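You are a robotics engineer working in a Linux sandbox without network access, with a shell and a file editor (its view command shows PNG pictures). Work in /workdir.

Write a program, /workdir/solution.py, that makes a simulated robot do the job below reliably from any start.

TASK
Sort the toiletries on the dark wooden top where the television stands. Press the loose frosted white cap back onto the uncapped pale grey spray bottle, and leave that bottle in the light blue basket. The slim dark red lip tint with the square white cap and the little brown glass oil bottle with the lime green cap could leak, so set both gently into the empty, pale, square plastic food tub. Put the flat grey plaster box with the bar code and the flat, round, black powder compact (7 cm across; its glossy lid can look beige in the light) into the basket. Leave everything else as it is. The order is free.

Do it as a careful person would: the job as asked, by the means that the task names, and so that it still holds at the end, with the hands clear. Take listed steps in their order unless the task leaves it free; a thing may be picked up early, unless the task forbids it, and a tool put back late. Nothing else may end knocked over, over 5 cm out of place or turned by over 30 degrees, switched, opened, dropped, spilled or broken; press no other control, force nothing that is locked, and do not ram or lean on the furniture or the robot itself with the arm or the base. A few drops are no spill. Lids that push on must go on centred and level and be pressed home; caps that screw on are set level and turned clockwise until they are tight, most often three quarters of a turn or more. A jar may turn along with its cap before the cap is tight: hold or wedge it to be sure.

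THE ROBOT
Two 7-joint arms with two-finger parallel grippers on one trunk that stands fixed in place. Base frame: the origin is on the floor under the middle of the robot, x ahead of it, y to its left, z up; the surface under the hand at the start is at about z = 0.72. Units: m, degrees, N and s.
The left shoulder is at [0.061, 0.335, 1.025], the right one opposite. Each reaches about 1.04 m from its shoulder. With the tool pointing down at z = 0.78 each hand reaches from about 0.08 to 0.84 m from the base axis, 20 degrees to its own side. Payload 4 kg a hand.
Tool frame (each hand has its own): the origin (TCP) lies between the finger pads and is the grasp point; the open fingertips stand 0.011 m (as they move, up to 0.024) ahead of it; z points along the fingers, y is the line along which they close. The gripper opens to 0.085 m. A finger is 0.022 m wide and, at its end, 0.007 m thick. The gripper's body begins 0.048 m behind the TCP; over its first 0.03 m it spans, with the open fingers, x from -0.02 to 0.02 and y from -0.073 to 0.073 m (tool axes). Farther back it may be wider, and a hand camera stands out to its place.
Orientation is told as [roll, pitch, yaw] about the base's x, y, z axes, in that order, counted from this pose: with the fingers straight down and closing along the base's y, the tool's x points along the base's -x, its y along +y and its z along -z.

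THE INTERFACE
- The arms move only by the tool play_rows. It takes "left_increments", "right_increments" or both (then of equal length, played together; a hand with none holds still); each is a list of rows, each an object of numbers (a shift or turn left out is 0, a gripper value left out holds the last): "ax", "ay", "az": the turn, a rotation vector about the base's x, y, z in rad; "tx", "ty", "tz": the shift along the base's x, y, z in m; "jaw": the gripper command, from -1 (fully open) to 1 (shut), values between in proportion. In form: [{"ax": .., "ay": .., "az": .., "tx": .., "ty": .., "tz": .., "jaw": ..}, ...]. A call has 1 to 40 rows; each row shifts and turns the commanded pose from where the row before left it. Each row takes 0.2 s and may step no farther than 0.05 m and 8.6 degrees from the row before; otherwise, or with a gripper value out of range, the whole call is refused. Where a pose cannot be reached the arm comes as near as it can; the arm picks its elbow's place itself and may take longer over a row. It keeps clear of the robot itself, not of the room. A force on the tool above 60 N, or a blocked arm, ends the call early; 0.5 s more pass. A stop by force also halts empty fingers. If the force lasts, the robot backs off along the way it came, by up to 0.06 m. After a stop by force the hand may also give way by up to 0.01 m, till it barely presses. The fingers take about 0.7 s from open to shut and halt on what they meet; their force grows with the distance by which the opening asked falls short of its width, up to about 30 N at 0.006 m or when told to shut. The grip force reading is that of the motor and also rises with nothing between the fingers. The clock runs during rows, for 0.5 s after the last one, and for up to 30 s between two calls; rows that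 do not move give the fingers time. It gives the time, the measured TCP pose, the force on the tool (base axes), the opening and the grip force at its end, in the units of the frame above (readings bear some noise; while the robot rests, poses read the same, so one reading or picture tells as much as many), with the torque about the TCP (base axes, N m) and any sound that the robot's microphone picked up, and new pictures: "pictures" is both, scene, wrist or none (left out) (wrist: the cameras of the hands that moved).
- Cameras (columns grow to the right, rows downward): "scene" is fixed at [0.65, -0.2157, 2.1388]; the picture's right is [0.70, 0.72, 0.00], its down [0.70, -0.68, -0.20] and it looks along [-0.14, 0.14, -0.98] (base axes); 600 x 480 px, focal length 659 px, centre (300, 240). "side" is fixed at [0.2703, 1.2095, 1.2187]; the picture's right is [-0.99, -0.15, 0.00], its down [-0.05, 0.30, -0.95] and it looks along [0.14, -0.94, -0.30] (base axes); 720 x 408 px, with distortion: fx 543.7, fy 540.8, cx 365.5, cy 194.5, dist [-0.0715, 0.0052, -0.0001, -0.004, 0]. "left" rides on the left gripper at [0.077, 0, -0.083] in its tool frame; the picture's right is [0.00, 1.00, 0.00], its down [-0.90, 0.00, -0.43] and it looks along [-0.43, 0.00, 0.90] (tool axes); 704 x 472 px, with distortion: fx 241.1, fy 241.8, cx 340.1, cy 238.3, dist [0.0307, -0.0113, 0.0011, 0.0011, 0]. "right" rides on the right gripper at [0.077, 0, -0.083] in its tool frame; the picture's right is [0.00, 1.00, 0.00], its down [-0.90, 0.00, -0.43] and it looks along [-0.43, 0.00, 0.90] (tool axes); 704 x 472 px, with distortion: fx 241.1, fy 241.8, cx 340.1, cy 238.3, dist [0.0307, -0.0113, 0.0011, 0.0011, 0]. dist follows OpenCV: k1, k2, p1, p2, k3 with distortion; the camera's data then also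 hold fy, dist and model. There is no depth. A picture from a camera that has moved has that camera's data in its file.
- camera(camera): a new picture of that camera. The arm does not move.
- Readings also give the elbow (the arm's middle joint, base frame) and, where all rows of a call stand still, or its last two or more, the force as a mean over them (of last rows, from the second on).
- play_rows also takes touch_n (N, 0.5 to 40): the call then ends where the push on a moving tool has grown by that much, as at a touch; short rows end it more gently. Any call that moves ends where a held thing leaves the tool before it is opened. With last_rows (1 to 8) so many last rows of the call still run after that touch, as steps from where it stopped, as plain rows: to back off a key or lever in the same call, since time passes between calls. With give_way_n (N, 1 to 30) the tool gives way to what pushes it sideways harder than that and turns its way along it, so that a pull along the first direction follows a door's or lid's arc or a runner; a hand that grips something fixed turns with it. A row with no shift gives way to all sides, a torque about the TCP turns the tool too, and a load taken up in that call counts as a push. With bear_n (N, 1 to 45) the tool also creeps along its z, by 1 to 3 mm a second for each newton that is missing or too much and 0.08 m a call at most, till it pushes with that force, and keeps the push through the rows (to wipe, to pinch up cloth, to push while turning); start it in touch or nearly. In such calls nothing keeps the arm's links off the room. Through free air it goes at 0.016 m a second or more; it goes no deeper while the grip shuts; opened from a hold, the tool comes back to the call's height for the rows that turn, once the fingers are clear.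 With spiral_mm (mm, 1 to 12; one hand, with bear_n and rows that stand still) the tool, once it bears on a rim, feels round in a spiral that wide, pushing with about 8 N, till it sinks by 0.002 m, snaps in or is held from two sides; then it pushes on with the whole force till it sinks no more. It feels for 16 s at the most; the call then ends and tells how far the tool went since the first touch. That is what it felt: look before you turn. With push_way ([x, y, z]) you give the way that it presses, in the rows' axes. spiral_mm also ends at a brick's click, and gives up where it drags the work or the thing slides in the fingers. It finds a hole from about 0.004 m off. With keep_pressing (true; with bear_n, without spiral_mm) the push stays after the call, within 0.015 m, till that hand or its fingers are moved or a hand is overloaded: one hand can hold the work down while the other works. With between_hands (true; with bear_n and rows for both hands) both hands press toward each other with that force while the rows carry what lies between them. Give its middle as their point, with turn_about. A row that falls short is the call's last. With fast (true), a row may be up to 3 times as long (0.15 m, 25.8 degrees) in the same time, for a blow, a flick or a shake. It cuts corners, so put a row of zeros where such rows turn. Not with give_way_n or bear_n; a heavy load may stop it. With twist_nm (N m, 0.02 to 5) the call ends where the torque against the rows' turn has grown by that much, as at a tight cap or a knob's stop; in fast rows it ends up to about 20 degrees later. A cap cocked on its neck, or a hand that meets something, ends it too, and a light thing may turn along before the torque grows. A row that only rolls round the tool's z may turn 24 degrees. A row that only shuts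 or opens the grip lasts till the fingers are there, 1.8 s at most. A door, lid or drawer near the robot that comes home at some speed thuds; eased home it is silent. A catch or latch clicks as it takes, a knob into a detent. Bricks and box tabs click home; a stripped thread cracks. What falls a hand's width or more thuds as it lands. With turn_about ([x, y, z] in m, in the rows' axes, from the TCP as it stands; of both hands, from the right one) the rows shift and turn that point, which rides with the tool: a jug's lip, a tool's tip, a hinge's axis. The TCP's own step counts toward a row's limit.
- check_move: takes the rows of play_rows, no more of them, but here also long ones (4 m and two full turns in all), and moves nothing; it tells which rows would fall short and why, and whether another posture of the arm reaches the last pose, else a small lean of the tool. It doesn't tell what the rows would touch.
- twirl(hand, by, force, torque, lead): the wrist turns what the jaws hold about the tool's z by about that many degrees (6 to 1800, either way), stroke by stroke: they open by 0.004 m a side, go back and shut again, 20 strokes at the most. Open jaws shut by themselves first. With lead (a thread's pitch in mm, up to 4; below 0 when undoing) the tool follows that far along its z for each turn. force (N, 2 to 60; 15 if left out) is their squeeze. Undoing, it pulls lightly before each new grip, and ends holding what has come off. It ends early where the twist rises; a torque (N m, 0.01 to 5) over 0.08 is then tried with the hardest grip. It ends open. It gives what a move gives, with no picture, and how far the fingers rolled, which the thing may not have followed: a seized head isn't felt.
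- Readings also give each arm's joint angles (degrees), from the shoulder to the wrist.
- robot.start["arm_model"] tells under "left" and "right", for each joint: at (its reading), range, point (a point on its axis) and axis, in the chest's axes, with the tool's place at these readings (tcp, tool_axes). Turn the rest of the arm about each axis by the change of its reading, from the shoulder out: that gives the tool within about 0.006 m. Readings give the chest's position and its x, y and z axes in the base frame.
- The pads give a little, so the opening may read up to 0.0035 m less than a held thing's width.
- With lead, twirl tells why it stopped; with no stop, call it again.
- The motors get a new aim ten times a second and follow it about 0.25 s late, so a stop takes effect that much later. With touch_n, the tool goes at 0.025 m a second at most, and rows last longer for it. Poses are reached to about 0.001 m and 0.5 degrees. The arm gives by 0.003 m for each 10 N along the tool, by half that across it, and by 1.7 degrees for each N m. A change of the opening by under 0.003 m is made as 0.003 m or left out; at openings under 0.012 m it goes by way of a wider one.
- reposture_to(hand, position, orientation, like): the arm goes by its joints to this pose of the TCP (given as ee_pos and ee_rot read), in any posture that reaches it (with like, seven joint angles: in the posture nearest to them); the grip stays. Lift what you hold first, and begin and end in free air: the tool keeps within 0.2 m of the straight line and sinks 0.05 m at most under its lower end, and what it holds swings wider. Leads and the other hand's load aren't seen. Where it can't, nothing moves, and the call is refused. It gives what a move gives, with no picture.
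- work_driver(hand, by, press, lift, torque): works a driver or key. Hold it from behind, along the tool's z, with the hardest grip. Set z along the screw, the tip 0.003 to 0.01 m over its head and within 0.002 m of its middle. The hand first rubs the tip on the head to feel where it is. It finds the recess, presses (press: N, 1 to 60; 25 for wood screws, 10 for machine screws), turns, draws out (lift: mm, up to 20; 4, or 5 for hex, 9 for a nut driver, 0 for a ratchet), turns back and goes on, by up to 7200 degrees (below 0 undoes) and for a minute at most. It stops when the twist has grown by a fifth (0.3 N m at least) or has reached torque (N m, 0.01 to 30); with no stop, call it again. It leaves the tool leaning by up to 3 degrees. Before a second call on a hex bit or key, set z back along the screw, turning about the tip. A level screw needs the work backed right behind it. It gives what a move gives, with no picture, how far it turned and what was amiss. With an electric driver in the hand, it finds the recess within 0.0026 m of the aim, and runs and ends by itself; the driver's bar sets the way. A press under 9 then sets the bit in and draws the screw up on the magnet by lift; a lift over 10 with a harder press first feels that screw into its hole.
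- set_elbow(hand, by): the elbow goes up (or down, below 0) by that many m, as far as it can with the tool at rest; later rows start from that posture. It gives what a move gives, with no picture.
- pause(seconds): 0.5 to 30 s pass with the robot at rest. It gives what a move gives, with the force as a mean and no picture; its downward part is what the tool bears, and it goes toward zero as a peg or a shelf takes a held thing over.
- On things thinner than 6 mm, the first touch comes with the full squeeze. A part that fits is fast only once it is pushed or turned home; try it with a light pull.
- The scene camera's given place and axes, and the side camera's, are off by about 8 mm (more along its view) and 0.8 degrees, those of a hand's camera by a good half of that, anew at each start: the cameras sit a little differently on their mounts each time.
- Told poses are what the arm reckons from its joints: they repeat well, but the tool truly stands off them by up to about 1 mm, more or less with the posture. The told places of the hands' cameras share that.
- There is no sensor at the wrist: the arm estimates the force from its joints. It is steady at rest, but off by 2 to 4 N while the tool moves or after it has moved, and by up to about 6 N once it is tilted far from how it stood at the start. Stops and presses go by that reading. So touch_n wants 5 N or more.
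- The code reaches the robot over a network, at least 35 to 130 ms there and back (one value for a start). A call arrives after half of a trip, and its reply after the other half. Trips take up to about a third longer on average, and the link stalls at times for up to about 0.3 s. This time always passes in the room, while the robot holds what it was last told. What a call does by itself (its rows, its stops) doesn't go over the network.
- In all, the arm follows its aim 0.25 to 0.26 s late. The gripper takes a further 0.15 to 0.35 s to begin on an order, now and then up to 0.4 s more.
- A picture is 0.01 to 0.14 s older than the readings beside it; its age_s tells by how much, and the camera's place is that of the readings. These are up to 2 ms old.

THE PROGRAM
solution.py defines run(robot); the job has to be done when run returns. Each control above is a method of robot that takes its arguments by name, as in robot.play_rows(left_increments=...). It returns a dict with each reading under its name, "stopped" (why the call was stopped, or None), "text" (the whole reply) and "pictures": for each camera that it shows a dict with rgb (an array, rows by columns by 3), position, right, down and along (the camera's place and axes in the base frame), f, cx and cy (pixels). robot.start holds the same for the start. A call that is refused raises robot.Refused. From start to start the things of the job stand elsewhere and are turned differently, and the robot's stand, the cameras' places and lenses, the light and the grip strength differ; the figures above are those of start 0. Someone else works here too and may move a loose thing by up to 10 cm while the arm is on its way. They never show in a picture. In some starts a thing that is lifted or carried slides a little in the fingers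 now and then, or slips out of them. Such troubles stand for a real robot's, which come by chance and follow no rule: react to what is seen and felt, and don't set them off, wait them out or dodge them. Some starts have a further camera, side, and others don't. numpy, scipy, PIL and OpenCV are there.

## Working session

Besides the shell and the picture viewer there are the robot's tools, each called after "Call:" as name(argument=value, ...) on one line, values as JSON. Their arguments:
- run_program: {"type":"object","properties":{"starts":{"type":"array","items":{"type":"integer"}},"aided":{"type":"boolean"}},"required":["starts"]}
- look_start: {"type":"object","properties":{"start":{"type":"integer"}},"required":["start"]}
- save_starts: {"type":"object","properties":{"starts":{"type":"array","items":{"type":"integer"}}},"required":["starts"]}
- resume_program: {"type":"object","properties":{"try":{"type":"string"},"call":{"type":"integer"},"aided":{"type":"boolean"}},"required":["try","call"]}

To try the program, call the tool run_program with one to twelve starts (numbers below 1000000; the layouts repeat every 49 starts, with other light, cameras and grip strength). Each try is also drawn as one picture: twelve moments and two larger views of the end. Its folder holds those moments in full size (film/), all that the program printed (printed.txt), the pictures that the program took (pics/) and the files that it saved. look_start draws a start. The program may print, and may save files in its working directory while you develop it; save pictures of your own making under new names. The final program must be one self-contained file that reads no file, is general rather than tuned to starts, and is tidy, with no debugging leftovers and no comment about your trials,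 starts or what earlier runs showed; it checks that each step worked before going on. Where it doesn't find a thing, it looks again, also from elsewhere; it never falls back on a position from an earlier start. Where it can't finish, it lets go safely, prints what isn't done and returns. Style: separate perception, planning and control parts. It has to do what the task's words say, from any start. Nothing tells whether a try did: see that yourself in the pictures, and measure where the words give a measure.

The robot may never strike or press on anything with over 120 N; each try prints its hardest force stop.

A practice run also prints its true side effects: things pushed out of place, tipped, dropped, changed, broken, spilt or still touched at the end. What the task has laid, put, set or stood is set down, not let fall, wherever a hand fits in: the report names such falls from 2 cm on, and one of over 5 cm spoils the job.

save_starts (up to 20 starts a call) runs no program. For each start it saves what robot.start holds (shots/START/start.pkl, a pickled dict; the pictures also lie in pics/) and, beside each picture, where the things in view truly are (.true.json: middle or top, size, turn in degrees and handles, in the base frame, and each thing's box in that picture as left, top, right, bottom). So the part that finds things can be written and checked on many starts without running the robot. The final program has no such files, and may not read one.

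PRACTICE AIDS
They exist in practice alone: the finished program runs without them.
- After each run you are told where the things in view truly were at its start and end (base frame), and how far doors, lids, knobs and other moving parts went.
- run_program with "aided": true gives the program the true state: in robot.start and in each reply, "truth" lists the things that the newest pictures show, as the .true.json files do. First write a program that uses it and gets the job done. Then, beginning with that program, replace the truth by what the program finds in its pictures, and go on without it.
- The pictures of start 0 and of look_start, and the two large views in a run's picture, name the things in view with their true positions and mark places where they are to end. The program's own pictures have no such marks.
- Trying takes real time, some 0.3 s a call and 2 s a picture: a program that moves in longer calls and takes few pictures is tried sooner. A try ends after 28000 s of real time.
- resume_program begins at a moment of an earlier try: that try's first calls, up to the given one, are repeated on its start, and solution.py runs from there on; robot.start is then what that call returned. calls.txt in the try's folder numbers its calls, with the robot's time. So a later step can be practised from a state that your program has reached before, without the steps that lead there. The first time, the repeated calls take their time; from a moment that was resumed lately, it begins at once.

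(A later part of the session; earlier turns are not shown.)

```bash
cd /workdir; cat src/b_perception.py
```

```text
# ======================================================================================
# Perception: pictures
# ======================================================================================

@dataclass(frozen=True)
class Grid:
    """A level patch of square cells; rows run along the frame's x, columns along its y."""
    frame: Pose
    shape: tuple
    cell: float

    @staticmethod
    def around(point, radius, cell):
        n = 2 * round(radius / cell) + 1
        corner = at_height(point[:2] - (n // 2) * cell, 0.0)
        return Grid(Pose(corner, np.eye(3)), (n, n), cell)

    def place(self, row, column, z):
        local = np.stack(np.broadcast_arrays(row * self.cell, column * self.cell, z), -1)
        return self.frame.p + local @ self.frame.R.T

    def places(self, z):
        return self.place(*np.indices(self.shape), z)

    def index(self, points):
        return ((points - self.frame.p) @ self.frame.R)[..., :2] / self.cell


class View:
    """An undistorted picture, the pose of its camera, and which pixels show the room.

    A hand's camera is placed by the pose of its tool, so that the two agree with each other.
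    """

    def __init__(self, camera, picture, tool=None, opening=None):
        self.camera, self.tool, self.opening = camera, tool, opening
        raw = np.ascontiguousarray(picture["rgb"], np.uint8)
        self.size = raw.shape[1::-1]
        self.K = np.array([[picture["f"], 0, picture["cx"]],
                           [0, picture.get("fy", picture["f"]), picture["cy"]], [0, 0, 1.0]])
        maps = cv2.initUndistortRectifyMap(self.K, np.array(picture.get("dist", [0] * 5), float),
                                           None, self.K, self.size, cv2.CV_32FC1)
        self.rgb = cv2.remap(raw, *maps, cv2.INTER_CUBIC)
        covered = cv2.remap(np.ones(raw.shape[:2], np.uint8), *maps, cv2.INTER_NEAREST)
        self.covered = cv2.erode(covered, np.ones((5, 5)), borderValue=0)
        self.smooth = cv2.GaussianBlur(self.rgb.astype(np.float32), (0, 0), 0.7)
        self.soft = np.log(self.smooth + 20)
        self.white = float(np.percentile(self.soft[::4, ::4].mean(2), 90))
        axes = np.column_stack([picture[k] for k in ("right", "down", "along")])
        self.told = Pose(np.array(picture["position"], float), Rotation.from_matrix(axes).as_matrix())
        if tool is not None:
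            self.told = tool @ CAMERA_MOUNT
        self.remount(None)

    def remount(self, error):
        """Take the camera to sit off its told pose by `error` (None where that is not known)."""
        self.pose = self.told if error is None else self.told @ error
        self.mask = self.covered.copy()
        if self.tool is not None:
            for half, corners in hand_links(self.opening):
                link = np.array([(x, *c) for x in (-half, half) for c in corners])
                self.hide(self.tool.apply(link), 18 if error is None else 4)

    def hide(self, points, margin):
        """Mask the outline of these points, widened by so many pixels."""
        hull = cv2.convexHull(np.clip(self.project(points), -5000, 5000).astype(np.int32))
        cv2.fillConvexPoly(self.mask, hull, 0)
        cv2.polylines(self.mask, [hull], True, 0, 2 * margin)

    def project(self, points):
        q = (points - self.pose.p) @ self.pose.R @ self.K.T
        return np.where(q[..., 2:] > 1e-3, q[..., :2] / np.maximum(q[..., 2:], 1e-3), -1e4)

    def sample(self, image, points, mode=cv2.INTER_LINEAR):
        pixels = self.project(points).astype(np.float32).reshape(-1, points.shape[-2], 2)
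        return cv2.remap(image, pixels, None, mode).reshape(points.shape[:-1] + image.shape[2:])

    def shows(self, points):
        return self.sample(self.mask, points, cv2.INTER_NEAREST) > 0

    def pixel_size(self, points):
        return ((points - self.pose.p) @ self.pose.R[:, 2]) / self.K[0, 0]

    def flatten(self, grid, z):
        """The picture as seen on the level plane at height z, and which cells it shows."""
        origin = grid.place(0, 0, z)
        steps = [grid.place(0, 1, z) - origin, grid.place(1, 0, z) - origin, origin - self.pose.p]
        H = self.K @ self.pose.R.T @ np.column_stack(steps)
        size, inverse = grid.shape[::-1], cv2.WARP_INVERSE_MAP
        image = cv2.warpPerspective(self.soft, H, size, flags=inverse | cv2.INTER_LINEAR)
        shown = cv2.warpPerspective(self.mask, H, size, flags=inverse | cv2.INTER_NEAREST)
        rows, columns = np.ogrid[:grid.shape[0], :grid.shape[1]]
        ahead = H[2, 0] * columns + H[2, 1] * rows + H[2, 2] > 0.02
        return image, (cv2.erode(shown, np.ones((3, 3))) > 0) & ahead


def gradients(image):
    """Change per cell along the rows' and the columns' index."""
    return (cv2.Sobel(image, cv2.CV_32F, 0, 1, scale=1 / 8), cv2.Sobel(image, cv2.CV_32F, 1, 0, scale=1 / 8))


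def find_front_edge(views):
    """A frame on the straight edge where the bright floor gives way to the dark top.

    Its x points from the edge into the top, its y along the edge.
    """
    grid = Grid.around(np.array([0.45, 0.0]), 0.9, 0.005)
    places = grid.places(TOP)
    angles, bin_width, bins = np.arange(-80.0, 80.0, 0.5), 0.01, 100
    votes = np.zeros((len(angles), bins))
    for view in views:
        image, shown = view.flatten(grid, TOP)
        white = np.percentile(view.soft[..., 0], 90)
        bright = ramp(image[..., 0] - white, -0.7, -0.35).astype(np.float32)
        darker = -np.stack(gradients(cv2.GaussianBlur(bright, (0, 0), 1.0)), -1)
        strength = np.linalg.norm(darker, axis=-1)
        wide = cv2.blur(bright, (17, 17))
        ok = shown & (strength > 0.08) & (wide > 0.25) & (wide < 0.75)
        spots, toward, weight = places[ok], azimuth(darker[ok]), strength[ok]
        for row, angle in enumerate(angles):
            near = np.abs(toward - angle) < 6
            votes[row] += np.histogram(spots[near] @ way(angle), bins, (0, bins * bin_width),
                                       weights=weight[near])[0]
    votes = ndimage.gaussian_filter(votes, (1.5, 0.8))
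    votes[:, :10] = 0
    row, column = np.unravel_index(votes.argmax(), votes.shape)
    return Pose(way(angles[row]) * (column + 0.5) * bin_width, about_z(angles[row]))


def find_blue_patch(views, edge):
    """How far along the edge the largest light blue patch lies."""
    grid = Grid(edge.shifted(-edge.R[:, 1]), (20, 200), 0.01)
    evidence = np.zeros(grid.shape[1])
    for view in views:
        image, shown = view.flatten(grid, TOP + 0.07)
        red, green, blue = np.moveaxis(image, -1, 0)
        bright = ramp(blue - np.percentile(view.soft[..., 2], 90), -1.0, -0.5)
        evidence += (shown * bright * ramp(blue - red, 0.1, 0.3) * ramp(green - red, 0.05, 0.15)).sum(0)
    return ndimage.gaussian_filter1d(evidence, 8).argmax() * grid.cell - 1.0


# ======================================================================================
# Perception: how a hand's camera really sits
# ======================================================================================

def landmarks(view):
    """Rays (camera frame) and descriptors of the picture's distinct spots."""
    grey = (255 * (cv2.cvtColor(view.rgb, cv2.COLOR_RGB2GRAY) / 255.0) ** 0.7).astype(np.uint8)
    spots, codes = cv2.SIFT_create(1500, contrastThreshold=0.015).detectAndCompute(grey, view.mask)
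    if len(spots) < 2:
        return np.zeros((0, 3)), np.zeros((0, 128), np.float32)
    pixels = np.array([(s.pt[0] - 0.25, s.pt[1] - 0.25, 1.0) for s in spots])
    return unit(pixels @ np.linalg.inv(view.K).T), np.sqrt(codes / codes.sum(1, keepdims=True))


def match(codes_a, codes_b):
    """Indices of the descriptors that clearly belong together."""
    likeness = codes_a @ codes_b.T
    rows, best = np.arange(len(likeness)), likeness.argmax(1)
    second = np.partition(likeness, -2, axis=1)[:, -2]
    ok = (1 - likeness[rows, best] < 0.56 * (1 - second)) & (likeness.argmax(0)[best] == rows)
    return rows[ok], best[ok]


def fingertip_edges():
    """Points on the silhouette of the fully open pads (tool frame), the edges' ways and normals."""
    half, gap, tip = OPEN_PADS
    rows = []
    for s in (-1, 1):
        rows += [((half, s * (gap + y), tip), (0, 1, 0), (0, 0, 1)) for y in np.linspace(0.002, 0.005, 8)]
        rows += [((x, s * gap, tip), (1, 0, 0), (0, -s, 0)) for x in np.linspace(-0.005, 0.008, 10)]
        rows += [((-half, s * gap, tip - z), (0, 0, 1), (0, -s, 0)) for z in np.linspace(0.004, 0.018, 10)]
    return np.moveaxis(np.array(rows), 1, 0)


def fingertip_rays(views):
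    """Rays (camera frame) to the points of fingertip_edges, from pictures with open fingers."""
    tips, ways, normals = fingertip_edges()
    backlit = copy(views[0])
    backlit.smooth = np.percentile([view.smooth for view in views], 85, axis=0).astype(np.float32)
    backlit.pose, grey = CAMERA_MOUNT, np.log(backlit.smooth.mean(2) + 20)
    across, along = np.arange(-0.018, 0.0181, 0.001), np.arange(-0.024, 0.0241, 0.002)
    shifts = np.array(list(product(across, across, along))) @ CAMERA_MOUNT.R.T

    def contrast(part):
        beside, within = (backlit.sample(grey, tips + 0.0008 * s * normals - part[:, None]) for s in (1, -1))
        return np.clip(beside - within, -0.3, 0.3).mean(1)

    contrasts = np.concatenate([contrast(part) for part in np.array_split(shifts, 8)])
    backlit.pose = CAMERA_MOUNT.shifted(shifts[contrasts.argmax()])
    _, shift, _ = trace_edges(backlit, tips, normals, ways, 0.001)
    return unit(backlit.pose.inverse().apply(tips + shift[:, None] * normals))


def find_mount_error(views):
    """How the camera sits off its told pose, from pictures with open fingers; None if unsure.

    The rays to each spot of the room have to meet, and the fingertips have to show where they are.
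    """
    marks = [landmarks(view) for view in views]
    pairs = []
    for a, b in combinations(range(len(views)), 2):
        apart = np.linalg.norm(views[a].told.p - views[b].told.p)
        if 0.03 < apart < 0.25 and len(marks[a][0]) and len(marks[b][0]):
            i, j = match(marks[a][1], marks[b][1])
            pairs.append((views[a].told, views[b].told, marks[a][0][i], marks[b][0][j]))
    if len(views) < 4 or sum(len(pair[2]) for pair in pairs) < 200:
        return None
    focal, tip_rays = views[0].K[0, 0], fingertip_rays(views)
    tips, tip_ways, _ = fingertip_edges()

    def error_of(x):
        return Pose(x[:3], Rotation.from_rotvec(x[3:]).as_matrix())

    def room_misses(x):
        error, pixels = error_of(x), []
        for told_a, told_b, rays_a, rays_b in pairs:
            a, b = told_a @ error, told_b @ error
            rays_a, rays_b = rays_a @ a.R.T, rays_b @ b.R.T
            plane_a, plane_b = np.cross(a.p - b.p, rays_a), np.cross(a.p - b.p, rays_b)
            pixels.append(focal * np.sum(plane_a * rays_b, 1) / np.sqrt(np.sum(plane_a ** 2 + plane_b ** 2, 1)))
        return np.concatenate(pixels)

    def tip_misses(x):
        camera = CAMERA_MOUNT @ error_of(x)
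        return focal * np.sum(unit(np.cross(tips - camera.p, tip_ways)) * (tip_rays @ camera.R.T), 1)

    x = least_squares(lambda x: np.r_[tip_misses(x), 1000 * x[3:]], np.zeros(6), x_scale=1e-3).x
    plausible = np.abs(room_misses(x)) < 12
    for spread in (2.0, 1.0, 0.4):
        x = least_squares(lambda x: np.r_[room_misses(x)[plausible], np.tile(tip_misses(x), 10)], x,
                          loss="cauchy", f_scale=spread, x_scale=1e-3).x
    agree = max(np.median(np.abs(room_misses(x))), np.median(np.abs(tip_misses(x)))) < 1.0
    return error_of(x) if agree else None


# ======================================================================================
# Perception: things
# ======================================================================================

@dataclass(frozen=True)
class Sighting:
    pose: Pose
    support: float      # the share of its visible outline that the pictures bear out
    likeness: float     # how well its colours fit

    @property
    def score(self):
        return self.support * self.likeness


def edge_field(views, grid, z):
    """Edge directions (as doubled angles) on a plane, averaged: only what lies in it adds up."""
    field_sum, weights = np.zeros(grid.shape, np.complex64), np.zeros(grid.shape, np.float32)
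    places = grid.places(z).astype(np.float32)
    for view in views:
        image, shown = view.flatten(grid, z)
        if shown.any():
            gx, gy = gradients(image)
            xx, yy, xy = (cv2.transform(a, np.full((1, 3), 1 / 3)) for a in (gx * gx, gy * gy, gx * gy))
            offset = places - view.pose.p.astype(np.float32)
            weight = shown / np.einsum("ijk,ijk->ij", offset, offset) ** 2
            field_sum += (xx - yy + 2j * xy) * (weight / (xx + yy + 0.04 ** 2))
            weights += weight
    return field_sum / np.maximum(weights, 1e-6)


def outline_peaks(thing, field, grid, z, count, within):
    """The poses at which the thing's outline best follows the edges of a field."""
    points, normals = thing.edges(grid.cell)
    on_top = points[:, 2] == thing.height
    points, normals = points[on_top], normals[on_top]
    radius = np.hypot(*thing.top[:2]) / 2
    half = int(radius / grid.cell) + 3
    turns = 1 if thing.round else int(np.ceil(np.radians(thing.symmetry) * radius / (1.5 * grid.cell)))
    yaws = np.arange(turns) * thing.symmetry / turns
    parts = [cv2.GaussianBlur(part, (0, 0), 0.6) for part in (field.real.copy(), field.imag.copy())]
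    best, best_yaw = np.zeros(grid.shape, np.float32), np.zeros(grid.shape)
    for yaw in yaws:
        cells = np.round((points @ about_z(yaw).T)[:, :2] / grid.cell).astype(int) + half
        kernel = np.zeros((2 * half + 1,) * 2, complex)
        np.add.at(kernel, tuple(cells.T), np.exp(2j * np.radians(azimuth(normals) + yaw)) / len(points))
        response = sum(cv2.filter2D(part, -1, k.astype(np.float32), borderType=cv2.BORDER_CONSTANT)
                       for part, k in zip(parts, (kernel.real, kernel.imag)))
        best_yaw[response > best] = yaw
        best = np.maximum(best, response)
    rows, columns = np.nonzero((best == cv2.dilate(best, np.ones((7, 7)))) & (best > 0.12) & within)
    order = np.argsort(-best[rows, columns])[:count]
    return [(best[r, c], Pose(grid.place(r, c, z - thing.height), grid.frame.R @ about_z(best_yaw[r, c])))
            for r, c in zip(rows[order], columns[order])]


def colours_at(thing, pose, views):
    """The colours of the thing's top if it stood at this pose; None if no picture shows it."""
    short = thing.top[1]
    insets = [thing.rim / 2] if thing.rim else np.array([0.14, 0.24, 0.34, 0.44]) * short
    inside = pose.apply(np.vstack([thing.ring(float(inset), short / 12)[0] for inset in insets]))
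    outside = pose.apply(thing.ring(-0.004, short / 12)[0])
    rows = []
    for view in sorted(views, key=lambda v: np.linalg.norm(v.pose.p - pose.p))[:8]:
        shown, shown_outside = view.shows(inside), view.shows(outside)
        if shown.mean() > 0.3 and shown_outside.mean() > 0.2:
            colours = view.sample(view.soft, inside)[shown]
            red, green, blue = np.median(colours, 0)
            dark, light, bright = np.percentile(colours.mean(1), [10, 50, 90])
            around = np.median(view.sample(view.soft, outside)[shown_outside].mean(1))
            hues = colours[:, [0, 2]] - colours[:, [1]] - (red - green, blue - green)
            rows.append((red - green, blue - green, light - view.white, light - around, bright - dark,
                         np.percentile(np.abs(hues).sum(1), 85)))
    return Colours(*np.median(rows, 0)) if rows else None


def trace_edges(view, points, normals, ways, reach):
    """For points of an outline: whether the view shows them, how far along the normal an edge
    lies, and how sharp that edge is (little where it runs across the outline's way)."""
    size = view.pixel_size(points)
    offsets = np.linspace(-1, 1, 21) * (reach + 1.5 * size)[:, None]
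    lines = points[:, None] + offsets[..., None] * normals[:, None]
    colours = view.sample(view.smooth, lines)
    gap = offsets[:, 1] - offsets[:, 0]
    slope = np.linalg.norm(colours[:, 2:] - colours[:, :-2], axis=-1) * (size / (2 * gap))[:, None]
    inner = slope[:, 1:-1]
    peaks = inner * (inner >= slope[:, :-2]) * (inner > slope[:, 2:])
    at = (peaks * np.exp(-0.5 * (offsets[:, 2:-2] / reach) ** 2)).argmax(1)
    rows = np.arange(len(at))
    before, peak, after = slope[rows, at], slope[rows, at + 1], slope[rows, at + 2]
    between = np.clip(0.5 * (after - before) / np.maximum(2 * peak - before - after, 1e-6), -1, 1)
    aside = view.sample(view.smooth, lines[rows, at + 2, None] + (ways * size[:, None])[:, None] * [[-1], [1]])
    crossing = np.linalg.norm(aside[:, 1] - aside[:, 0], axis=-1) / 2
    level = np.linalg.norm(colours[rows, at + 2], axis=-1) + 35
    shown = view.shows(lines[:, ::10]).all(1)
    return shown, offsets[rows, at + 2] + gap * between, (peaks[rows, at] - 2.5 * crossing) / level


def fit_outline(thing, pose, views, free="xy", reach=0.003):
    """Move the pose till the thing's outline lies on the pictures' edges; also gives the support.

    `free` names what may change besides the turn about its axis: x, y, z and t for the tilt.
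    """
    local, local_normals = thing.edges(min(thing.top[1] / 14, 0.004))
    views = sorted(views, key=lambda v: np.linalg.norm(v.pose.p - pose.p))[:8]
    stiffness = np.array([1e-6 if c in free else 1e6 for c in "xyztt"] + [1e6 if thing.round else 1e-9, 0.05])
    support = 0.0
    for window in (reach, reach / 2, 0.001, 0.001):
        points, normals, axis = pose.apply(local), local_normals @ pose.R.T, pose.R[:, 2]
        centre = pose.p + thing.height * axis
        rows, shifts, weights, sizes, votes = [], [], [], [], []
        for view in views:
            shown, shift, step = trace_edges(view, points, normals, np.cross(axis, normals), window)
            rays = unit(points - view.pose.p)
            lever = normals - axis * (np.sum(rays * normals, 1) / (rays @ axis))[:, None]
            jacobian = np.column_stack([lever @ pose.R, np.cross(points - centre, lever) @ pose.R, np.ones(len(rays))])
            rows.append(jacobian[shown])
            shifts.append(shift[shown])
            weights.append(ramp(step, 0.005, 0.025)[shown])
            sizes.append(view.pixel_size(points)[shown])
            votes.append(np.full(shown.sum(), shown.mean()))
        rows, shifts, weights, sizes, votes = map(np.concatenate, (rows, shifts, weights, sizes, votes))
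        if len(rows) < 0.3 * len(local):
            return pose, 0.0
        x, tolerance = np.zeros(7), 0.0003 + 0.5 * sizes
        for widen in (4, 2, 1, 1):
            agree = 1 / (1 + ((shifts - rows @ x) / (widen * tolerance)) ** 2)
            weight = weights * agree * (0.001 / tolerance) ** 2
            weight /= max(weight.sum(), 1e-9)
            x = np.linalg.solve(rows.T * weight @ rows + np.diag(stiffness), rows.T * weight @ shifts)
        near = np.abs(shifts - rows @ np.r_[x[:6], np.clip(x[6], -0.0008, 0.0008)]) < 1.3 * tolerance
        support = float(np.average(weights * near, weights=votes / sizes ** 2))
        turned = pose.R @ Rotation.from_rotvec(x[3:6]).as_matrix()
        pose = Pose(centre + pose.R @ x[:3] - thing.height * turned[:, 2], turned)
    return pose, support


def views_of(point, views):
    """The views by the camera that came nearest to the point: one camera agrees best with itself."""
    nearest = sorted(views, key=lambda view: np.linalg.norm(view.pose.p - point))[:5]
    camera = max(HANDS, key=lambda side: sum(view.camera == side for view in nearest))
    return [view for view in views if view.camera == camera]


def examine(thing, pose, views, free="xy", reach=0.003):
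    """What the pictures say of a thing that is thought to stand at about this pose."""
    pose, support = fit_outline(thing, pose, views, free, reach)
    colours = colours_at(thing, pose, views)
    return Sighting(pose, support, float(thing.looks(colours)) if colours else 0.0)


def sightings(thing, views, grid, foot, within=True):
    """Places on a grid where the pictures show this thing with its foot at that height, best first."""
    z = foot + thing.height
    rated = []
    for strength, pose in outline_peaks(thing, edge_field(views, grid, z), grid, z, 12, within):
        colours = colours_at(thing, pose, views)
        if colours:
            rated.append((strength * thing.looks(colours), pose))
    found = [examine(thing, pose, views_of(pose.p, views), "xyz")
             for merit, pose in sorted(rated, key=lambda r: -r[0])[:3] if merit > 0.02]
    return sorted((s for s in found if abs(s.pose.p[2] - foot) < 0.006), key=lambda s: -s.score)


def best_sighting(thing, guesses, views, free):
    """The best of the fits that start from these poses."""
    pose, _ = max((fit_outline(thing, guess, views, free, 0.004) for guess in guesses), key=lambda fit: fit[1])
    return examine(thing, pose, views, free)


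def sighting_in_fingers(thing, pose, view):
    """Where a held thing shows that may have slid from this pose: up or down, or else along the pads."""
    guesses = [pose.shifted(z * UP) for z in np.arange(-0.02, 0.0201, 0.004)]
    level = [pose.shifted(x * view.tool.R[:, 0]) for x in np.arange(-0.015, 0.0151, 0.005)]
    upright, anywhere = best_sighting(thing, guesses, [view], "z"), best_sighting(thing, guesses + level, [view], "xyz")
    return anywhere if anywhere.support > upright.support + 0.25 else upright


def sighting_in_basket(thing, basket, views):
    """Where a flat thing shows that lies, maybe aslant, on what is in the basket; None if nowhere."""
    grid, views = Grid.around(basket.p, BASKET.top[0] / 2, 0.0015), views_of(basket.p, views)
    within = outside(BASKET, (grid.places(TOP) - basket.p) @ basket.R) < -0.02
    peaks = [peak for z in TOP + np.arange(0.065, 0.125, 0.01)
             for peak in outline_peaks(thing, edge_field(views, grid, z), grid, z, 3, within)]
    tilts = Rotation.from_rotvec(np.radians(24) * np.vstack([np.zeros(3), way(np.arange(0.0, 360, 45))])).as_matrix()
    guesses = [Pose(pose.p + thing.height * (UP - tilt[:, 2]), tilt @ pose.R)
               for _, pose in sorted(peaks, key=lambda peak: -peak[0])[:8] for tilt in tilts]
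    return best_sighting(thing, guesses, views, "xyzt") if guesses else None


# ======================================================================================
# Perception: heights
# ======================================================================================

def stereo_points(a, b):
    """Points of the room from two pictures taken side by side from above."""
    focal, width, height = a.K[0, 0], 680, 520
    base = np.linalg.norm(b.pose.p - a.pose.p)
    right = (b.pose.p - a.pose.p) / base
    along = unit(right * right[2] - UP)
    axes = np.column_stack([right, np.cross(along, right), along])
    above = (a.pose.p[2] + b.pose.p[2]) / 2 - TOP
    least = int(0.85 * focal * base / (above + 0.1))
    span = 16 * int(np.clip((focal * base / max(above - 0.16, 0.04) - least) // 16 + 1, 3, 10))
    images, masks, centres = [], [], [width / 2 + 80 - least / 2, width / 2 + 80 + least / 2]
    for view, centre in zip((a, b), centres):
        K = np.array([[focal, 0, centre], [0, focal, height / 2], [0, 0, 1]])
        H = K @ axes.T @ view.pose.R @ np.linalg.inv(view.K)
        images.append(cv2.warpPerspective((255 * (view.smooth / 255) ** 0.6).astype(np.uint8), H, (width, height)))
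        masks.append(cv2.warpPerspective(view.mask, H, (width, height), flags=cv2.INTER_NEAREST) > 0)
    matcher = cv2.StereoSGBM_create(0, span, 5, P1=600, P2=2400, disp12MaxDiff=1, preFilterCap=31,
                                    uniquenessRatio=12, speckleWindowSize=40, speckleRange=1,
                                    mode=cv2.STEREO_SGBM_MODE_HH)
    disparity = matcher.compute(*images) / 16
    texture = cv2.blur(np.abs(gradients(cv2.cvtColor(images[0], cv2.COLOR_RGB2GRAY))[1]), (3, 3))
    rows, columns = np.nonzero((disparity > 0) & masks[0] & (texture > 1.5))
    disparity = disparity[rows, columns]
    partners = np.maximum(np.round(columns - disparity).astype(int), 0)
    differs = np.abs(images[0][rows, columns].astype(int) - images[1][rows, partners]).max(1)
    rays = np.column_stack([(columns - centres[0]) / focal, (rows - height / 2) / focal, np.ones(len(rows))])
    points = a.pose.p + rays @ axes.T * (focal * base / (disparity + least))[:, None]
    return points[masks[1][rows, partners] & (differs < 45)]


def find_relief(views, grid):
    """For each cell, the greatest height that several pairs of pictures agree on (else the top's)."""
    shape, lowest = (*grid.shape, 64), TOP - 4 * grid.cell
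    votes, hit = np.zeros(shape, np.uint8), np.zeros(shape, bool)
    for a, b in combinations(views, 2):
        apart = b.pose.p - a.pose.p
        if a.camera == b.camera and 0.03 < np.linalg.norm(apart) < 0.16 and abs(unit(apart)[2]) < 0.55:
            points = stereo_points(a, b)
            cells = np.round(np.column_stack([grid.index(points), (points[:, 2] - lowest) / grid.cell])).astype(int)
            seen = np.zeros(shape, bool)
            seen[tuple(cells[((cells >= 0) & (cells < shape)).all(1)].T)] = True
            hit |= seen
            votes += ndimage.maximum_filter(seen, (2, 2, 3))
    solid = hit & (votes >= 3)
    parts, _ = ndimage.label(ndimage.maximum_filter(solid, 2))
    solid &= np.bincount(parts[solid], minlength=parts.max() + 1)[parts] >= 20
    return np.maximum(lowest + grid.cell * (solid * np.arange(shape[2])).max(2), TOP)


def find_wall(views, grid):
    """For each column of the grid, the first row that is taken by the television; None if unseen.

    The television is the space above the top that looks black from everywhere. Beside it, the
    hands may go a little deeper.
    """
    black, seen = np.zeros(grid.shape), np.zeros(grid.shape)
    front = slice(round(0.06 / grid.cell), round(0.21 / grid.cell))
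    for view in views:
        on_top, shown = view.flatten(grid, TOP)
        if shown[front].any():
            wood = np.exp(np.percentile(on_top.max(2)[front][shown[front]], 30)) - 20
            image, shown = view.flatten(grid, TOP + 0.08)
            black += shown & (np.exp(image.max(2)) - 20 < 0.6 * wood)
            seen += shown
    depth = round(0.045 / grid.cell)
    is_black = (black > 0.8 * seen).astype(np.uint8)
    thick = cv2.morphologyEx(is_black, cv2.MORPH_OPEN, np.ones((depth | 1, 5)), borderValue=0)
    parts, count = ndimage.label(thick)
    if not count:
        return None
    screen = parts == np.bincount(parts[parts > 0]).argmax()
    face = int(np.median(screen.argmax(0)[screen.any(0)]))
    behind = slice(face + depth // 2, face + 2 * depth)
    taken = black[behind].sum(0) >= 0.6 * seen[behind].sum(0)
    taken = ndimage.minimum_filter1d(ndimage.maximum_filter1d(taken, 2 * depth + 1), 2 * depth + 1)
    runs, _ = ndimage.label(taken)
    beside = ~np.isin(runs, runs[screen.any(0) & taken])
    return face + beside * round(0.06 / grid.cell) - round(0.006 / grid.cell)
```

```bash
cd /workdir; cat dev/debug.py dev/util.py dev/summ.py dev/bias.py dev/shoes.py dev/pic.py; ls runs/021_start52 runs/021_start52/film
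```

```text
# ---- development only: logging against the truth ----
import traceback as _tb, pickle as _pk, time as _time
_NAMES={'basket':'plastic basket','tub':'food box','spray bottle':'face mist bottle button','cap':'face mist bottle cap','lip tint':'lip tint cap','oil bottle':'hair oil bottle','plaster box':'plaster box','powder compact':'powder compact'}
_truth={}; _clock=[0.0]; _npic=[0]; _log=[]; _meta=[]; _job=[]
def _p(*a):
    _log.append(' '.join(map(str,('%5.1f'%_clock[0],)+a)))
def _mm(v): return np.round(np.asarray(v)*1000,1).tolist()
class _Robot:
    def __init__(s,r):
        s._r=r; s.Refused=r.Refused; s.start=r.start; s.n=0
        for t in r.start.get('truth',[]): _truth[t['name']]=t
    def __getattr__(s,k):
        f=getattr(s._r,k)
        def call(**a):
            r=f(**a); s.n+=1; _npic[0]+=k=='camera'
            if k=='camera': _meta.append(dict(call=s.n,side=a['camera'],truth=r.get('truth'),**{n:_job[0].arms[a['camera']].read(n) for n in ('opening','joint angles','elbow','ee_pos','ee_rot')}))
            _clock[0]=r.get('time_s',_clock[0])
            for t in r.get('truth',[]) or []:
                o=_truth.get(t['name'])
                if t['name']!='baby shoe': _truth[t['name']]=t
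            x=[l for l in r['text'].split('\n') if l and 'as much as was asked' not in l and not l.startswith(('stops so far','left_','right_','chest','time','left joints','right joints'))]
            if k=='check_move':
                if 'fall short' in r['text']: _p('   CHECK',r['text'][:260])
            elif x and k!='camera': _p('   X#%d'%s.n,k,' | '.join(x)[:110])
            return r
        return call
def _err(thing,pose):
    t=_truth.get(_NAMES[thing.name])
    if not t: return 'no truth'
    h={'lip tint':0.08,'spray bottle':0.125,'powder compact':0.0055}.get(thing.name,thing.height/2)
    return 'err %s tilt %s'%(_mm(pose.p+h*pose.R[:,2]-t['centre']),t.get('tilt'))
def _wrap(cls,name,after):
    f=getattr(cls,name)
    def g(s,*a,**k):
        r=f(s,*a,**k); after(s,r,*a,**k); return r
    setattr(cls,name,g)
_examine=examine; _last=[None]
def examine(*a,**k):
    _last[0]=_examine(*a,**k); return _last[0]
def _desc(arm):
    t=arm.pose; return '%s %s h%d l%d q%s F%s o%.4f/%.0f'%(arm.side[0],np.round(t.p,4).tolist(),t.yaw,round(np.degrees(np.arcsin(t.R[2,0]))),np.round(arm.read('joint angles')[4:]).astype(int).tolist(),arm.read('ft_force'),arm.opening,arm.read('finger_force'))
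_sightings=sightings; _scores=[None]
def sightings(*a):
    r=_sightings(*a); _scores[0]=['%.2f'%x.score for x in r]; return r
_sib=sighting_in_basket
def sighting_in_basket(thing,*a):
    r=_sib(thing,*a); _p('  heap',thing.name,r and ('%.2f %.2f'%(r.support,r.likeness),_err(thing,r.pose),round(np.degrees(np.arccos(r.pose.R[2,2]))))); return r
_sif=sighting_in_fingers
def sighting_in_fingers(thing,pose,view):
    r=_sif(thing,pose,view); _p('  in hand#%d'%_npic[0],_err(thing,pose),'seen %.2f'%r.support,_mm(r.pose.p-pose.p)); return r
def _loc(s,r,thing,*a,**k):
    _p('locate',thing.name,r and _err(thing,s.room.things[thing]),_scores[0]); _scores[0]=None
_wrap(Workplace,'locate',_loc)
_wrap(Workplace,'confirm',lambda s,r,thing,*a,**k:_p('confirm#%d'%_npic[0],thing.name,r,'%.2f %.2f'%(_last[0].support,_last[0].likeness),_err(thing,_last[0].pose)))
_wrap(Arm,'unwind',lambda s,r:_p('UNWOUND',s.read('joint angles')))
_wrap(Arm,'feel_along',lambda s,r,p:_p('  hooked',s.reply['stopped'],_desc(s)))
_wrap(Job,'hook_cap',lambda s,r,*a:_p('HOOK',r))
_wrap(Arm,'lower_to',lambda s,r,z,*a:_p('  lower %.4f'%z,r,_desc(s)))
_wrap(Arm,'grip',lambda s,r,h:_p('  grip',_desc(s)))
_wrap(Arm,'press_until_snap',lambda s,r,m:_p('  press',r,_desc(s)))
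_wrap(Workplace,'__init__',lambda s,r,*a:_job.append(s))
def _tr(name):
    t=_truth.get(_NAMES[name]); return t and (t['centre'],t.get('yaw'),t.get('tilt'))
_wrap(Job,'put',lambda s,r,thing:_p('PUT',thing.name,_tr(thing.name),'released',np.round(s.room.things[thing].p,3),'in basket',_mm((s.room.things[BASKET].inverse()@s.room.things[thing]).p[:2])))
_init=Trouble.__init__
def _trouble(s,*a): _p('!!',type(s).__name__,*a); Exception.__init__(s,*a)
Trouble.__init__=_trouble
_run=run
def run(robot):
    try: _run(_Robot(robot))
    except Exception: _p(_tb.format_exc()); print(_tb.format_exc()[-400:])
    _pk.dump(dict(meta=_meta,errors={h:(a.mount_error.p,a.mount_error.R) for h,a in _job[0].arms.items() if a.mount_error}),open('meta.pkl','wb'))
    open('log.txt','w').write('\n'.join(_log)+'\n')
    print('t=%.0f'%_clock[0],'hooks',''.join(l.split()[-1][0] for l in _log if 'HOOK' in l),[l for l in _log if '!!' in l][:6])
import sys; sys.path.insert(0,'/workdir')
from sol_dev import *
from lib_truth import *
from dev.mont import mont
def tool_of(m): return Pose(np.array(m['ee_pos']),Rotation.from_euler('xyz',m['ee_rot'],degrees=True).as_matrix()@FINGERS_DOWN)
def cam_of(d):
    return Pose(np.array(d['position']),Rotation.from_matrix(np.column_stack([d[k] for k in ("right","down","along")])).as_matrix())
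def world(T):
    b=T['plastic basket']; R=about_z(b['yaw']+103.); return Pose(np.array([*b['centre'][:2],0])-R@[0.46,-0.117,0],R)
import glob,pickle,os,time,json
from dev.cam import load
NAMES={BASKET.name:'plastic basket',TUB.name:'food box',BOTTLE.name:'face mist bottle',CAP.name:'face mist bottle cap',TINT.name:'lip tint',OIL.name:'hair oil bottle',PLASTERS.name:'plaster box',COMPACT.name:'powder compact'}
ALL=[BASKET,TUB,BOTTLE,CAP,TINT,OIL,PLASTERS,COMPACT]
from dev.pic import files
def run_views(d,idx,opening=0.085):
    M=pickle.load(open(d+'/meta.pkl','rb')); F=files(d); V=[]
    for i in idx:
        m=M['meta'][i-1]; v=View(m['side'],load(F[i]),tool_of(m),m.get('opening') or opening)
        e=M['errors'].get(m['side']); v.remount(Pose(*e) if e else None); V.append(v)
    return V
FIXED={CAP:(0.52,-0.29,-90),TINT:(0.433,-0.029,-65),OIL:(0.56,0.12,-90),PLASTERS:(0.422,-0.412,-40),BOTTLE:(0.48,-0.199,30)}
def true_poses(d):
    s=int(d.split('start')[1])%49; T=truth(s); W=world(T); P={}
    for t in ALL:
        k=NAMES[t.name]; z=TOP+0.003*(t in(BOTTLE,TINT))
        P[t]=Pose(np.array([*T[k]['centre'][:2],z]),about_z(float(T[k]['yaw']))) if k in T else W@Pose(np.array([*FIXED[t][:2],z]),about_z(float(FIXED[t][2]))) if t in FIXED else None
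    return P,W

def meta(d): return pickle.load(open(d+'/meta.pkl','rb'))['meta']
def survey_views(d):
    M=meta(d); n=0
    while n<len(M) and abs((tool_of(M[n])@CAMERA_MOUNT).p[2]-1.03)<0.004 and M[n]['opening']>0.084: n+=1
    V=run_views(d,range(1,n+1)); c=d+'/calib2.pkl'
    if not os.path.exists(c):
        for v in V: v.remount(None)
        E={h:find_mount_error([v for v in V if v.camera==h]) for h in HANDS}
        pickle.dump({h:(e.p,e.R) for h,e in E.items() if e},open(c,'wb'))
    E=pickle.load(open(c,'rb')); V=[v for v in V if v.camera in E]
    for v in V: v.remount(Pose(*E[v.camera]))
    return V
def room_of(d):
    V=survey_views(d); P,W=true_poses(d); e=find_front_edge(V); m=find_blue_patch(V,e); room=Room(e)
    room.things={t:P[t] for t in ALL if P[t]}
    g=room.strip(m,0.7,0.38,0.003); c=d+'/relief2.npy'
    if not os.path.exists(c): np.save(c,find_relief(V,g))
    wall=find_wall(V,g); room.set_relief(g,np.load(c),wall)
    return room,V,W,wall

def replay(d,own=True):
    V=survey_views(d)
    if own: V=run_views(d,range(1,len(V)+1))
    w=Workplace.__new__(Workplace); w.room=Room(find_front_edge(V)); w.middle=find_blue_patch(V,w.room.edge)
    w.take_pictures=lambda span:V; w.survey(THINGS); return w,V
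import sys,glob,re
for d in sorted(glob.glob(sys.argv[1])):
    L=open(d+'/log.txt').read().split('\n')
    hand=[l.split('err')[1].replace(' ','').replace('tilt','t').replace('seen',' s') for l in L if 'in hand' in l and (abs(float(l.split('[')[1].split(']')[0].split(',')[2]))>3 or int(l.split('tilt')[1].split()[0])>3)]
    print(d[5:],'direct' if not any('hooked' in l for l in L) else 'hook',hand,[l[6:60] for l in L if ('False' in l and ('confirm' in l or 'locate' in l) and not ('err' in l and 'tilt 0' not in l))],[l.split("(")[1][:40] for l in L if 'heap' in l and '(' in l])
from dev.util import *
from collections import defaultdict
N={BASKET:('plastic basket',.054),TUB:('food box',.025),BOTTLE:('face mist bottle button',.125),CAP:('face mist bottle cap',.018),TINT:('lip tint cap',.08),OIL:('hair oil bottle',.035),PLASTERS:('plaster box',.009),COMPACT:('powder compact',.0055)}
E=defaultdict(list)
for d in sorted(glob.glob(sys.argv[1])):
    M=meta(d); n=0
    while n<len(M) and abs((tool_of(M[n])@CAMERA_MOUNT).p[2]-1.03)<0.004 and M[n]['opening']>0.084: n+=1
    for i in range(n+1,len(M)+1):
        m=M[i-1]; tool=tool_of(m); T={t['name']:t for t in m['truth'] or []}; v=None
        for thing,(name,h) in N.items():
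            t=T.get(name)
            if not t or (t.get('tilt') or 0)>1: continue
            c=np.array(t['centre']); foot=c[2]-h
            if foot>0.725 or np.linalg.norm((c-tool.p)[:2])>0.09 or tool.p[2]-c[2]>0.2: continue
            if thing is BOTTLE and T.get('face mist bottle cap',{'centre':[0,0,0]})['centre'][2]<0.85 and T.get('face mist bottle cap',{'centre':[0,0,0]})['centre'][2]>0.8: continue
            v=v or run_views(d,[i])[0]
            p=Pose(at_height(c,0.723 if foot>0.7215 else 0.72),about_z(t.get('yaw') or 0))
            s=examine(thing,p,[v],reach=0.004)
            if s.support>0.7:
                e=(s.pose.p-p.p)@about_z(tool.yaw); r=v.pose.p-(p.p+thing.height*UP)
                E[thing.name].append((e[0],e[1],r@way(tool.yaw)/r[2],r[2]))
for k,e in E.items():
    e=np.array(e); near=e[:,3]<0.12
    print('%-15s n%3d along %.2f±%.2f side %.2f±%.2f | near n%d %.2f tan %.2f | far %.2f tan %.2f'%(k,len(e),1e3*e[:,0].mean(),1e3*e[:,0].std(),1e3*e[:,1].mean(),1e3*e[:,1].std(),near.sum(),1e3*e[near,0].mean() if near.any() else 0,e[near,2].mean() if near.any() else 0,1e3*e[~near,0].mean(),e[~near,2].mean()))
from dev.util import *
for d in sorted(sum((glob.glob(a) for a in sys.argv[1:]),[])):
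    if not os.path.exists(d+'/meta.pkl'): continue
    M=meta(d); seen=[]
    for m in M:
        seen.append([t for t in m['truth'] or [] if t['name']=='baby shoe'])
    def ax(t):
        c=np.array(t['corners']); e=max((c[1]-c[0],c[2]-c[1]),key=np.linalg.norm); return azimuth(e)
    first=next((s for s in seen if len(s)==2),None)
    if not first: continue
    out=[]
    for f in first:
        for s in seen[::-1]:
            c=[t for t in s if np.linalg.norm(np.subtract(t['centre'],f['centre']))<0.03]
            if c: t=c[0]; break
        out.append('%2.0fmm %+3.0f°'%(1e3*np.linalg.norm(np.subtract(t['centre'],f['centre'])),(ax(t)-ax(f)+90)%180-90))
    L=open(d+'/log.txt').read().split('\n'); res=[]
    for i,l in enumerate(L):
        if 'PUT p' in l:
            low=[x for x in L[:i] if 'lower' in x][-1].split(); k=low.index('lower')
            res.append('%s plan-touch %2.0f %s final %s'%(l.split()[2][:4],1e3*(float(low[k+1])+(0.013 if d>"runs/021" else 0.04 if d>"runs/020" else 0.035)-float(low[k+6].strip(']'))),low[k+2][0],l.split('(')[1].split(']')[0].split()[-1]+' '+l.split('in basket')[1]))
    print(d[5:],out,*res,sep=' | ')
import sys,glob
from dev.mont import mont
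def files(d): return [None]+sorted(f for f in glob.glob(d+'/pics/*.png') if '/000_' not in f and f.endswith(('left.png','right.png','scene.png')))
if __name__=='__main__':
    F=files(sys.argv[1]); mont([F[int(n)] for n in sys.argv[2:]],'pics/m.png',2 if len(sys.argv)<9 else 3,s=1.0 if len(sys.argv)<9 else 0.7)
runs/021_start52:
calls.txt
film
film.png
log.txt
meta.pkl
pics
printed.txt
solution.py

runs/021_start52/film:
00_0s.png
01_26s.png
02_44s.png
03_84s.png
04_108s.png
05_133s.png
06_169s.png
07_202s.png
08_253s.png
09_318s.png
10_374s.png
11_455s.png
```

```bash
cd /workdir; cut -c1-210 runs/021_start52/log.txt | awk '$1>110 && $1<165'; echo; grep -n "" runs/021_start52/calls.txt | awk -F'[ :]+' '{print}' | sed -n 1,5p | cut -c1-300
```

```text
117.9   hooked None l [0.5884, -0.0208, 0.8712] h-49 l0 q[15, 73, 8] F[-0.7, 1.5, -3.3] o0.0385/13
119.5   lower 0.8606 True l [0.5885, -0.0211, 0.8669] h-49 l0 q[15, 73, 8] F[-1.0, -0.6, -0.7] o0.0385/13
119.5 HOOK True
132.8   lower 0.8755 True r [0.5884, -0.0203, 0.8861] h0 l0 q[-16, 71, -20] F[-1.3, 0.4, 3.1] o0.0000/13
136.6    X#130 play_rows heard: snap
136.6   press True r [0.5885, -0.0202, 0.8847] h0 l0 q[-16, 70, -20] F[-2.7, 0.0, 14.4] o0.0000/13
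145.0 confirm#24 oil bottle True 1.00 1.00 err [0.5, -0.1, 2.0] tilt 0
148.5   lower 0.8287 False l [0.8648, 0.1544, 0.8281] h-49 l31 q[-2, 56, 48] F[-0.3, -0.5, -0.7] o0.0367/0
148.5 confirm#25 oil bottle True 0.91 1.00 err [0.6, 0.0, 2.0] tilt 0
151.6   lower 0.7806 False l [0.865, 0.1545, 0.7799] h-49 l31 q[-2, 52, 50] F[1.6, 0.6, -1.3] o0.0367/0
151.6 confirm#26 oil bottle True 0.59 1.00 err [0.4, -0.4, 2.0] tilt 0
152.9   grip l [0.8652, 0.1546, 0.7804] h-49 l31 q[-2, 52, 50] F[1.9, 0.9, -1.4] o0.0209/23
152.9 confirm#27 oil bottle True 1.00 1.00 err [1.1, -1.2, 2.0] tilt 0
154.2 !! Trouble the oil bottle slipped out of the fingers
162.6    X#156 play_rows heard: crash, thud

1:1 0.2 s check_move
2:2 1.0 s play_rows
3:3 1.1 s check_move
4:4 6.0 s play_rows
5:5 13.1 s reposture_to
```

View /workdir/runs/021_start52/film.png

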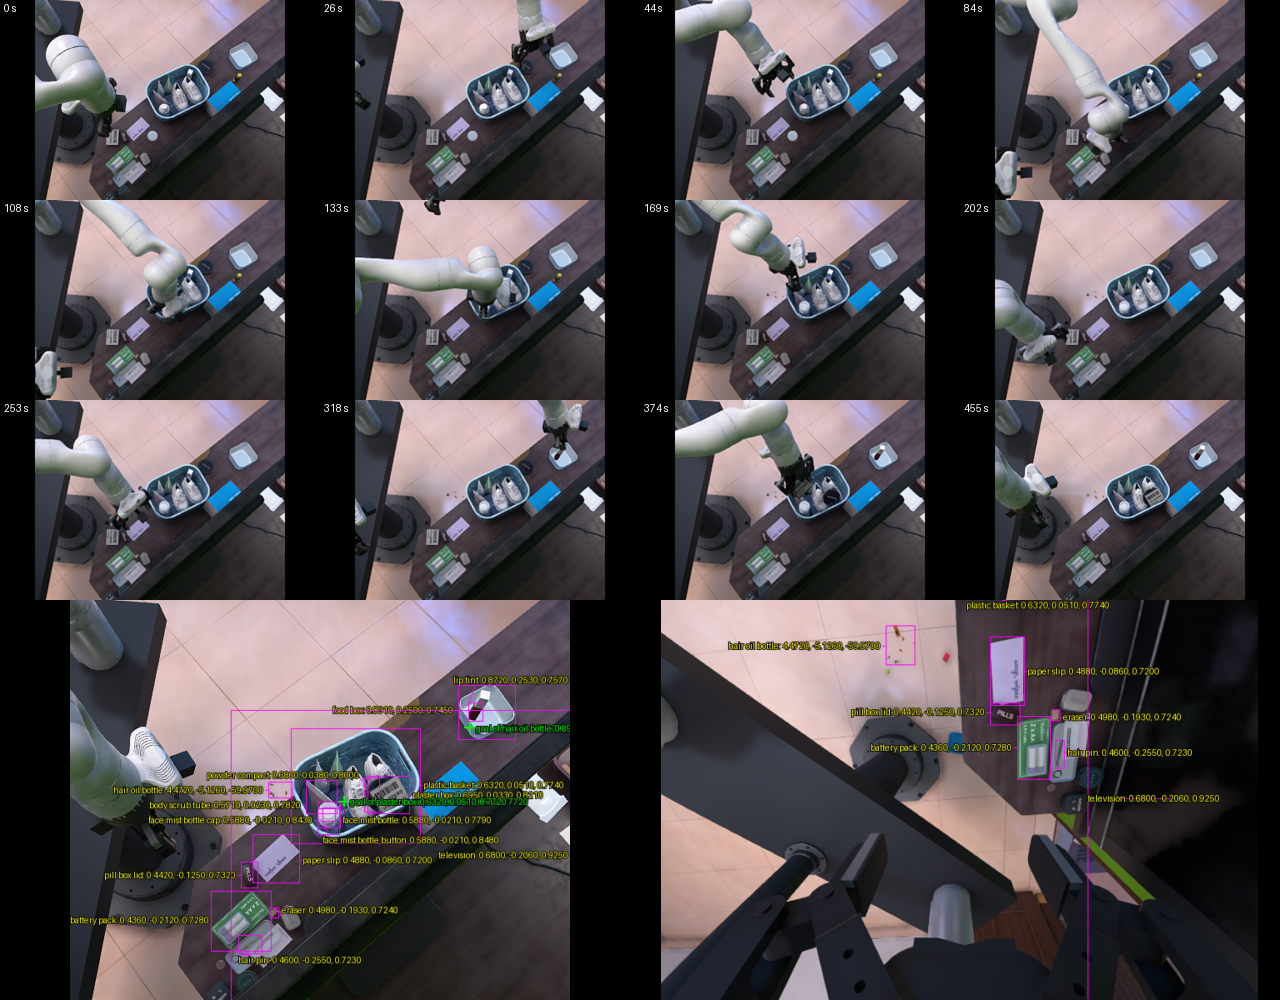

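```bash
cd /workdir; sed -n 140,160p runs/021_start52/calls.txt; cat runs/021_start52/printed.txt | cut -c1-400; grep -n -B6 -A6 "slipped" runs/021_start93/log.txt | cut -c1-200;  grep -n -B6 -A6 "slipped" runs/020_start36/log.txt | cut -c1-200; grep -l slipped runs/*/log.txt
```

```text
140 145.9 s check_move
141 148.5 s play_rows
142 148.6 s camera
143 148.7 s check_move
144 151.6 s play_rows
145 151.7 s camera
146 152.9 s play_rows
147 152.9 s camera
148 153.1 s check_move
149 154.2 s play_rows
150 154.3 s check_move
151 155.3 s play_rows
152 155.6 s check_move
153 158.9 s play_rows
154 159.1 s check_move
155 160.8 s play_rows
156 162.6 s play_rows
157 162.7 s check_move
158 165.8 s play_rows
159 165.8 s camera
160 166.0 s check_move
Not done: oil bottle into the tub (the oil bottle was not found)
t=455 hooks FT ['154.2 !! Trouble the oil bottle slipped out of the fingers', '205.4 !! Trouble the oil bottle was not found', '389.0 !! Trouble the oil bottle was not found', '440.6 !! Trouble the oil bottle was not found']
62-214.7 confirm#37 powder compact True 0.80 1.00 err [-0.1, 0.3, 0.5] tilt 0
63-216.6   lower 0.7399 False l [0.741, 0.1801, 0.7403] h-10 l8 q[4, 52, -4] F[0.0, 0.5, 0.2] o0.0836/0
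64-216.6 confirm#38 powder compact True 0.79 1.00 err [-0.6, 0.7, 0.5] tilt 0
65-218.5   grip l [0.741, 0.1802, 0.7405] h-10 l8 q[4, 52, -4] F[0.0, 0.5, 0.1] o0.0680/32
66-218.5 confirm#39 powder compact True 0.85 1.00 err [-0.5, 1.0, -0.5] tilt 0
67-219.9    X#226 play_rows stopped in row 2 (left hand): the held thing left the tool; the commanded pose is now the measured one
68:219.9 !! Trouble the powder compact slipped out of the fingers
69-263.9 confirm#55 basket True 0.85 1.00 err [-0.5, 0.5, 0.0] tilt 0
70-263.9 locate basket err [-0.5, 0.5, 0.0] tilt 0 None
71-263.9 confirm#55 tub True 0.84 1.00 err [-0.3, 0.3, -0.0] tilt 0
72-263.9 locate tub err [-0.3, 0.3, -0.0] tilt 0 None
73-263.9 confirm#55 lip tint True 0.79 1.00 err [-0.8, 0.7, 0.2] tilt 0
74-263.9 locate lip tint err [-0.8, 0.7, 0.2] tilt 0 None
96-295.0 confirm#48 powder compact True 0.83 1.00 err [0.7, -0.1, 0.5] tilt 0
97-300.1   lower 0.7400 False l [0.7719, 0.2053, 0.7398] h9 l16 q[-5, 42, -20] F[0.0, -1.4, -0.5] o0.0840/0
98-300.1 confirm#49 powder compact True 0.85 1.00 err [0.6, -0.1, 0.5] tilt 0
99-302.1   grip l [0.7722, 0.2052, 0.7403] h9 l16 q[-5, 42, -20] F[0.2, -0.8, 1.6] o0.0676/39
100-302.1 confirm#50 powder compact True 0.85 1.00 err [0.9, 0.5, -0.5] tilt 0
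101-304.8    X#313 play_rows stopped in row 4 (left hand): the held thing left the tool; the commanded pose is now the measured one
102:304.8 !! Trouble the powder compact slipped out of the fingers
103-353.8 confirm#67 basket True 0.93 1.00 err [-0.2, -1.1, 0.0] tilt 0
104-353.8 locate basket err [-0.2, -1.1, 0.0] tilt 0 None
105-353.8 confirm#67 tub True 0.94 1.00 err [1.1, -0.6, 0.0] tilt 0
106-353.8 locate tub err [1.1, -0.6, 0.0] tilt 0 None
107-353.8 confirm#67 lip tint False 0.34 1.00 err [-1.4, 2.1, 5.8] tilt 0
108-353.8 locate lip tint err [0.8, -0.4, -0.0] tilt 0 ['0.94', '0.17']
runs/020_start36/log.txt
runs/021_start52/log.txt
runs/021_start93/log.txt
```

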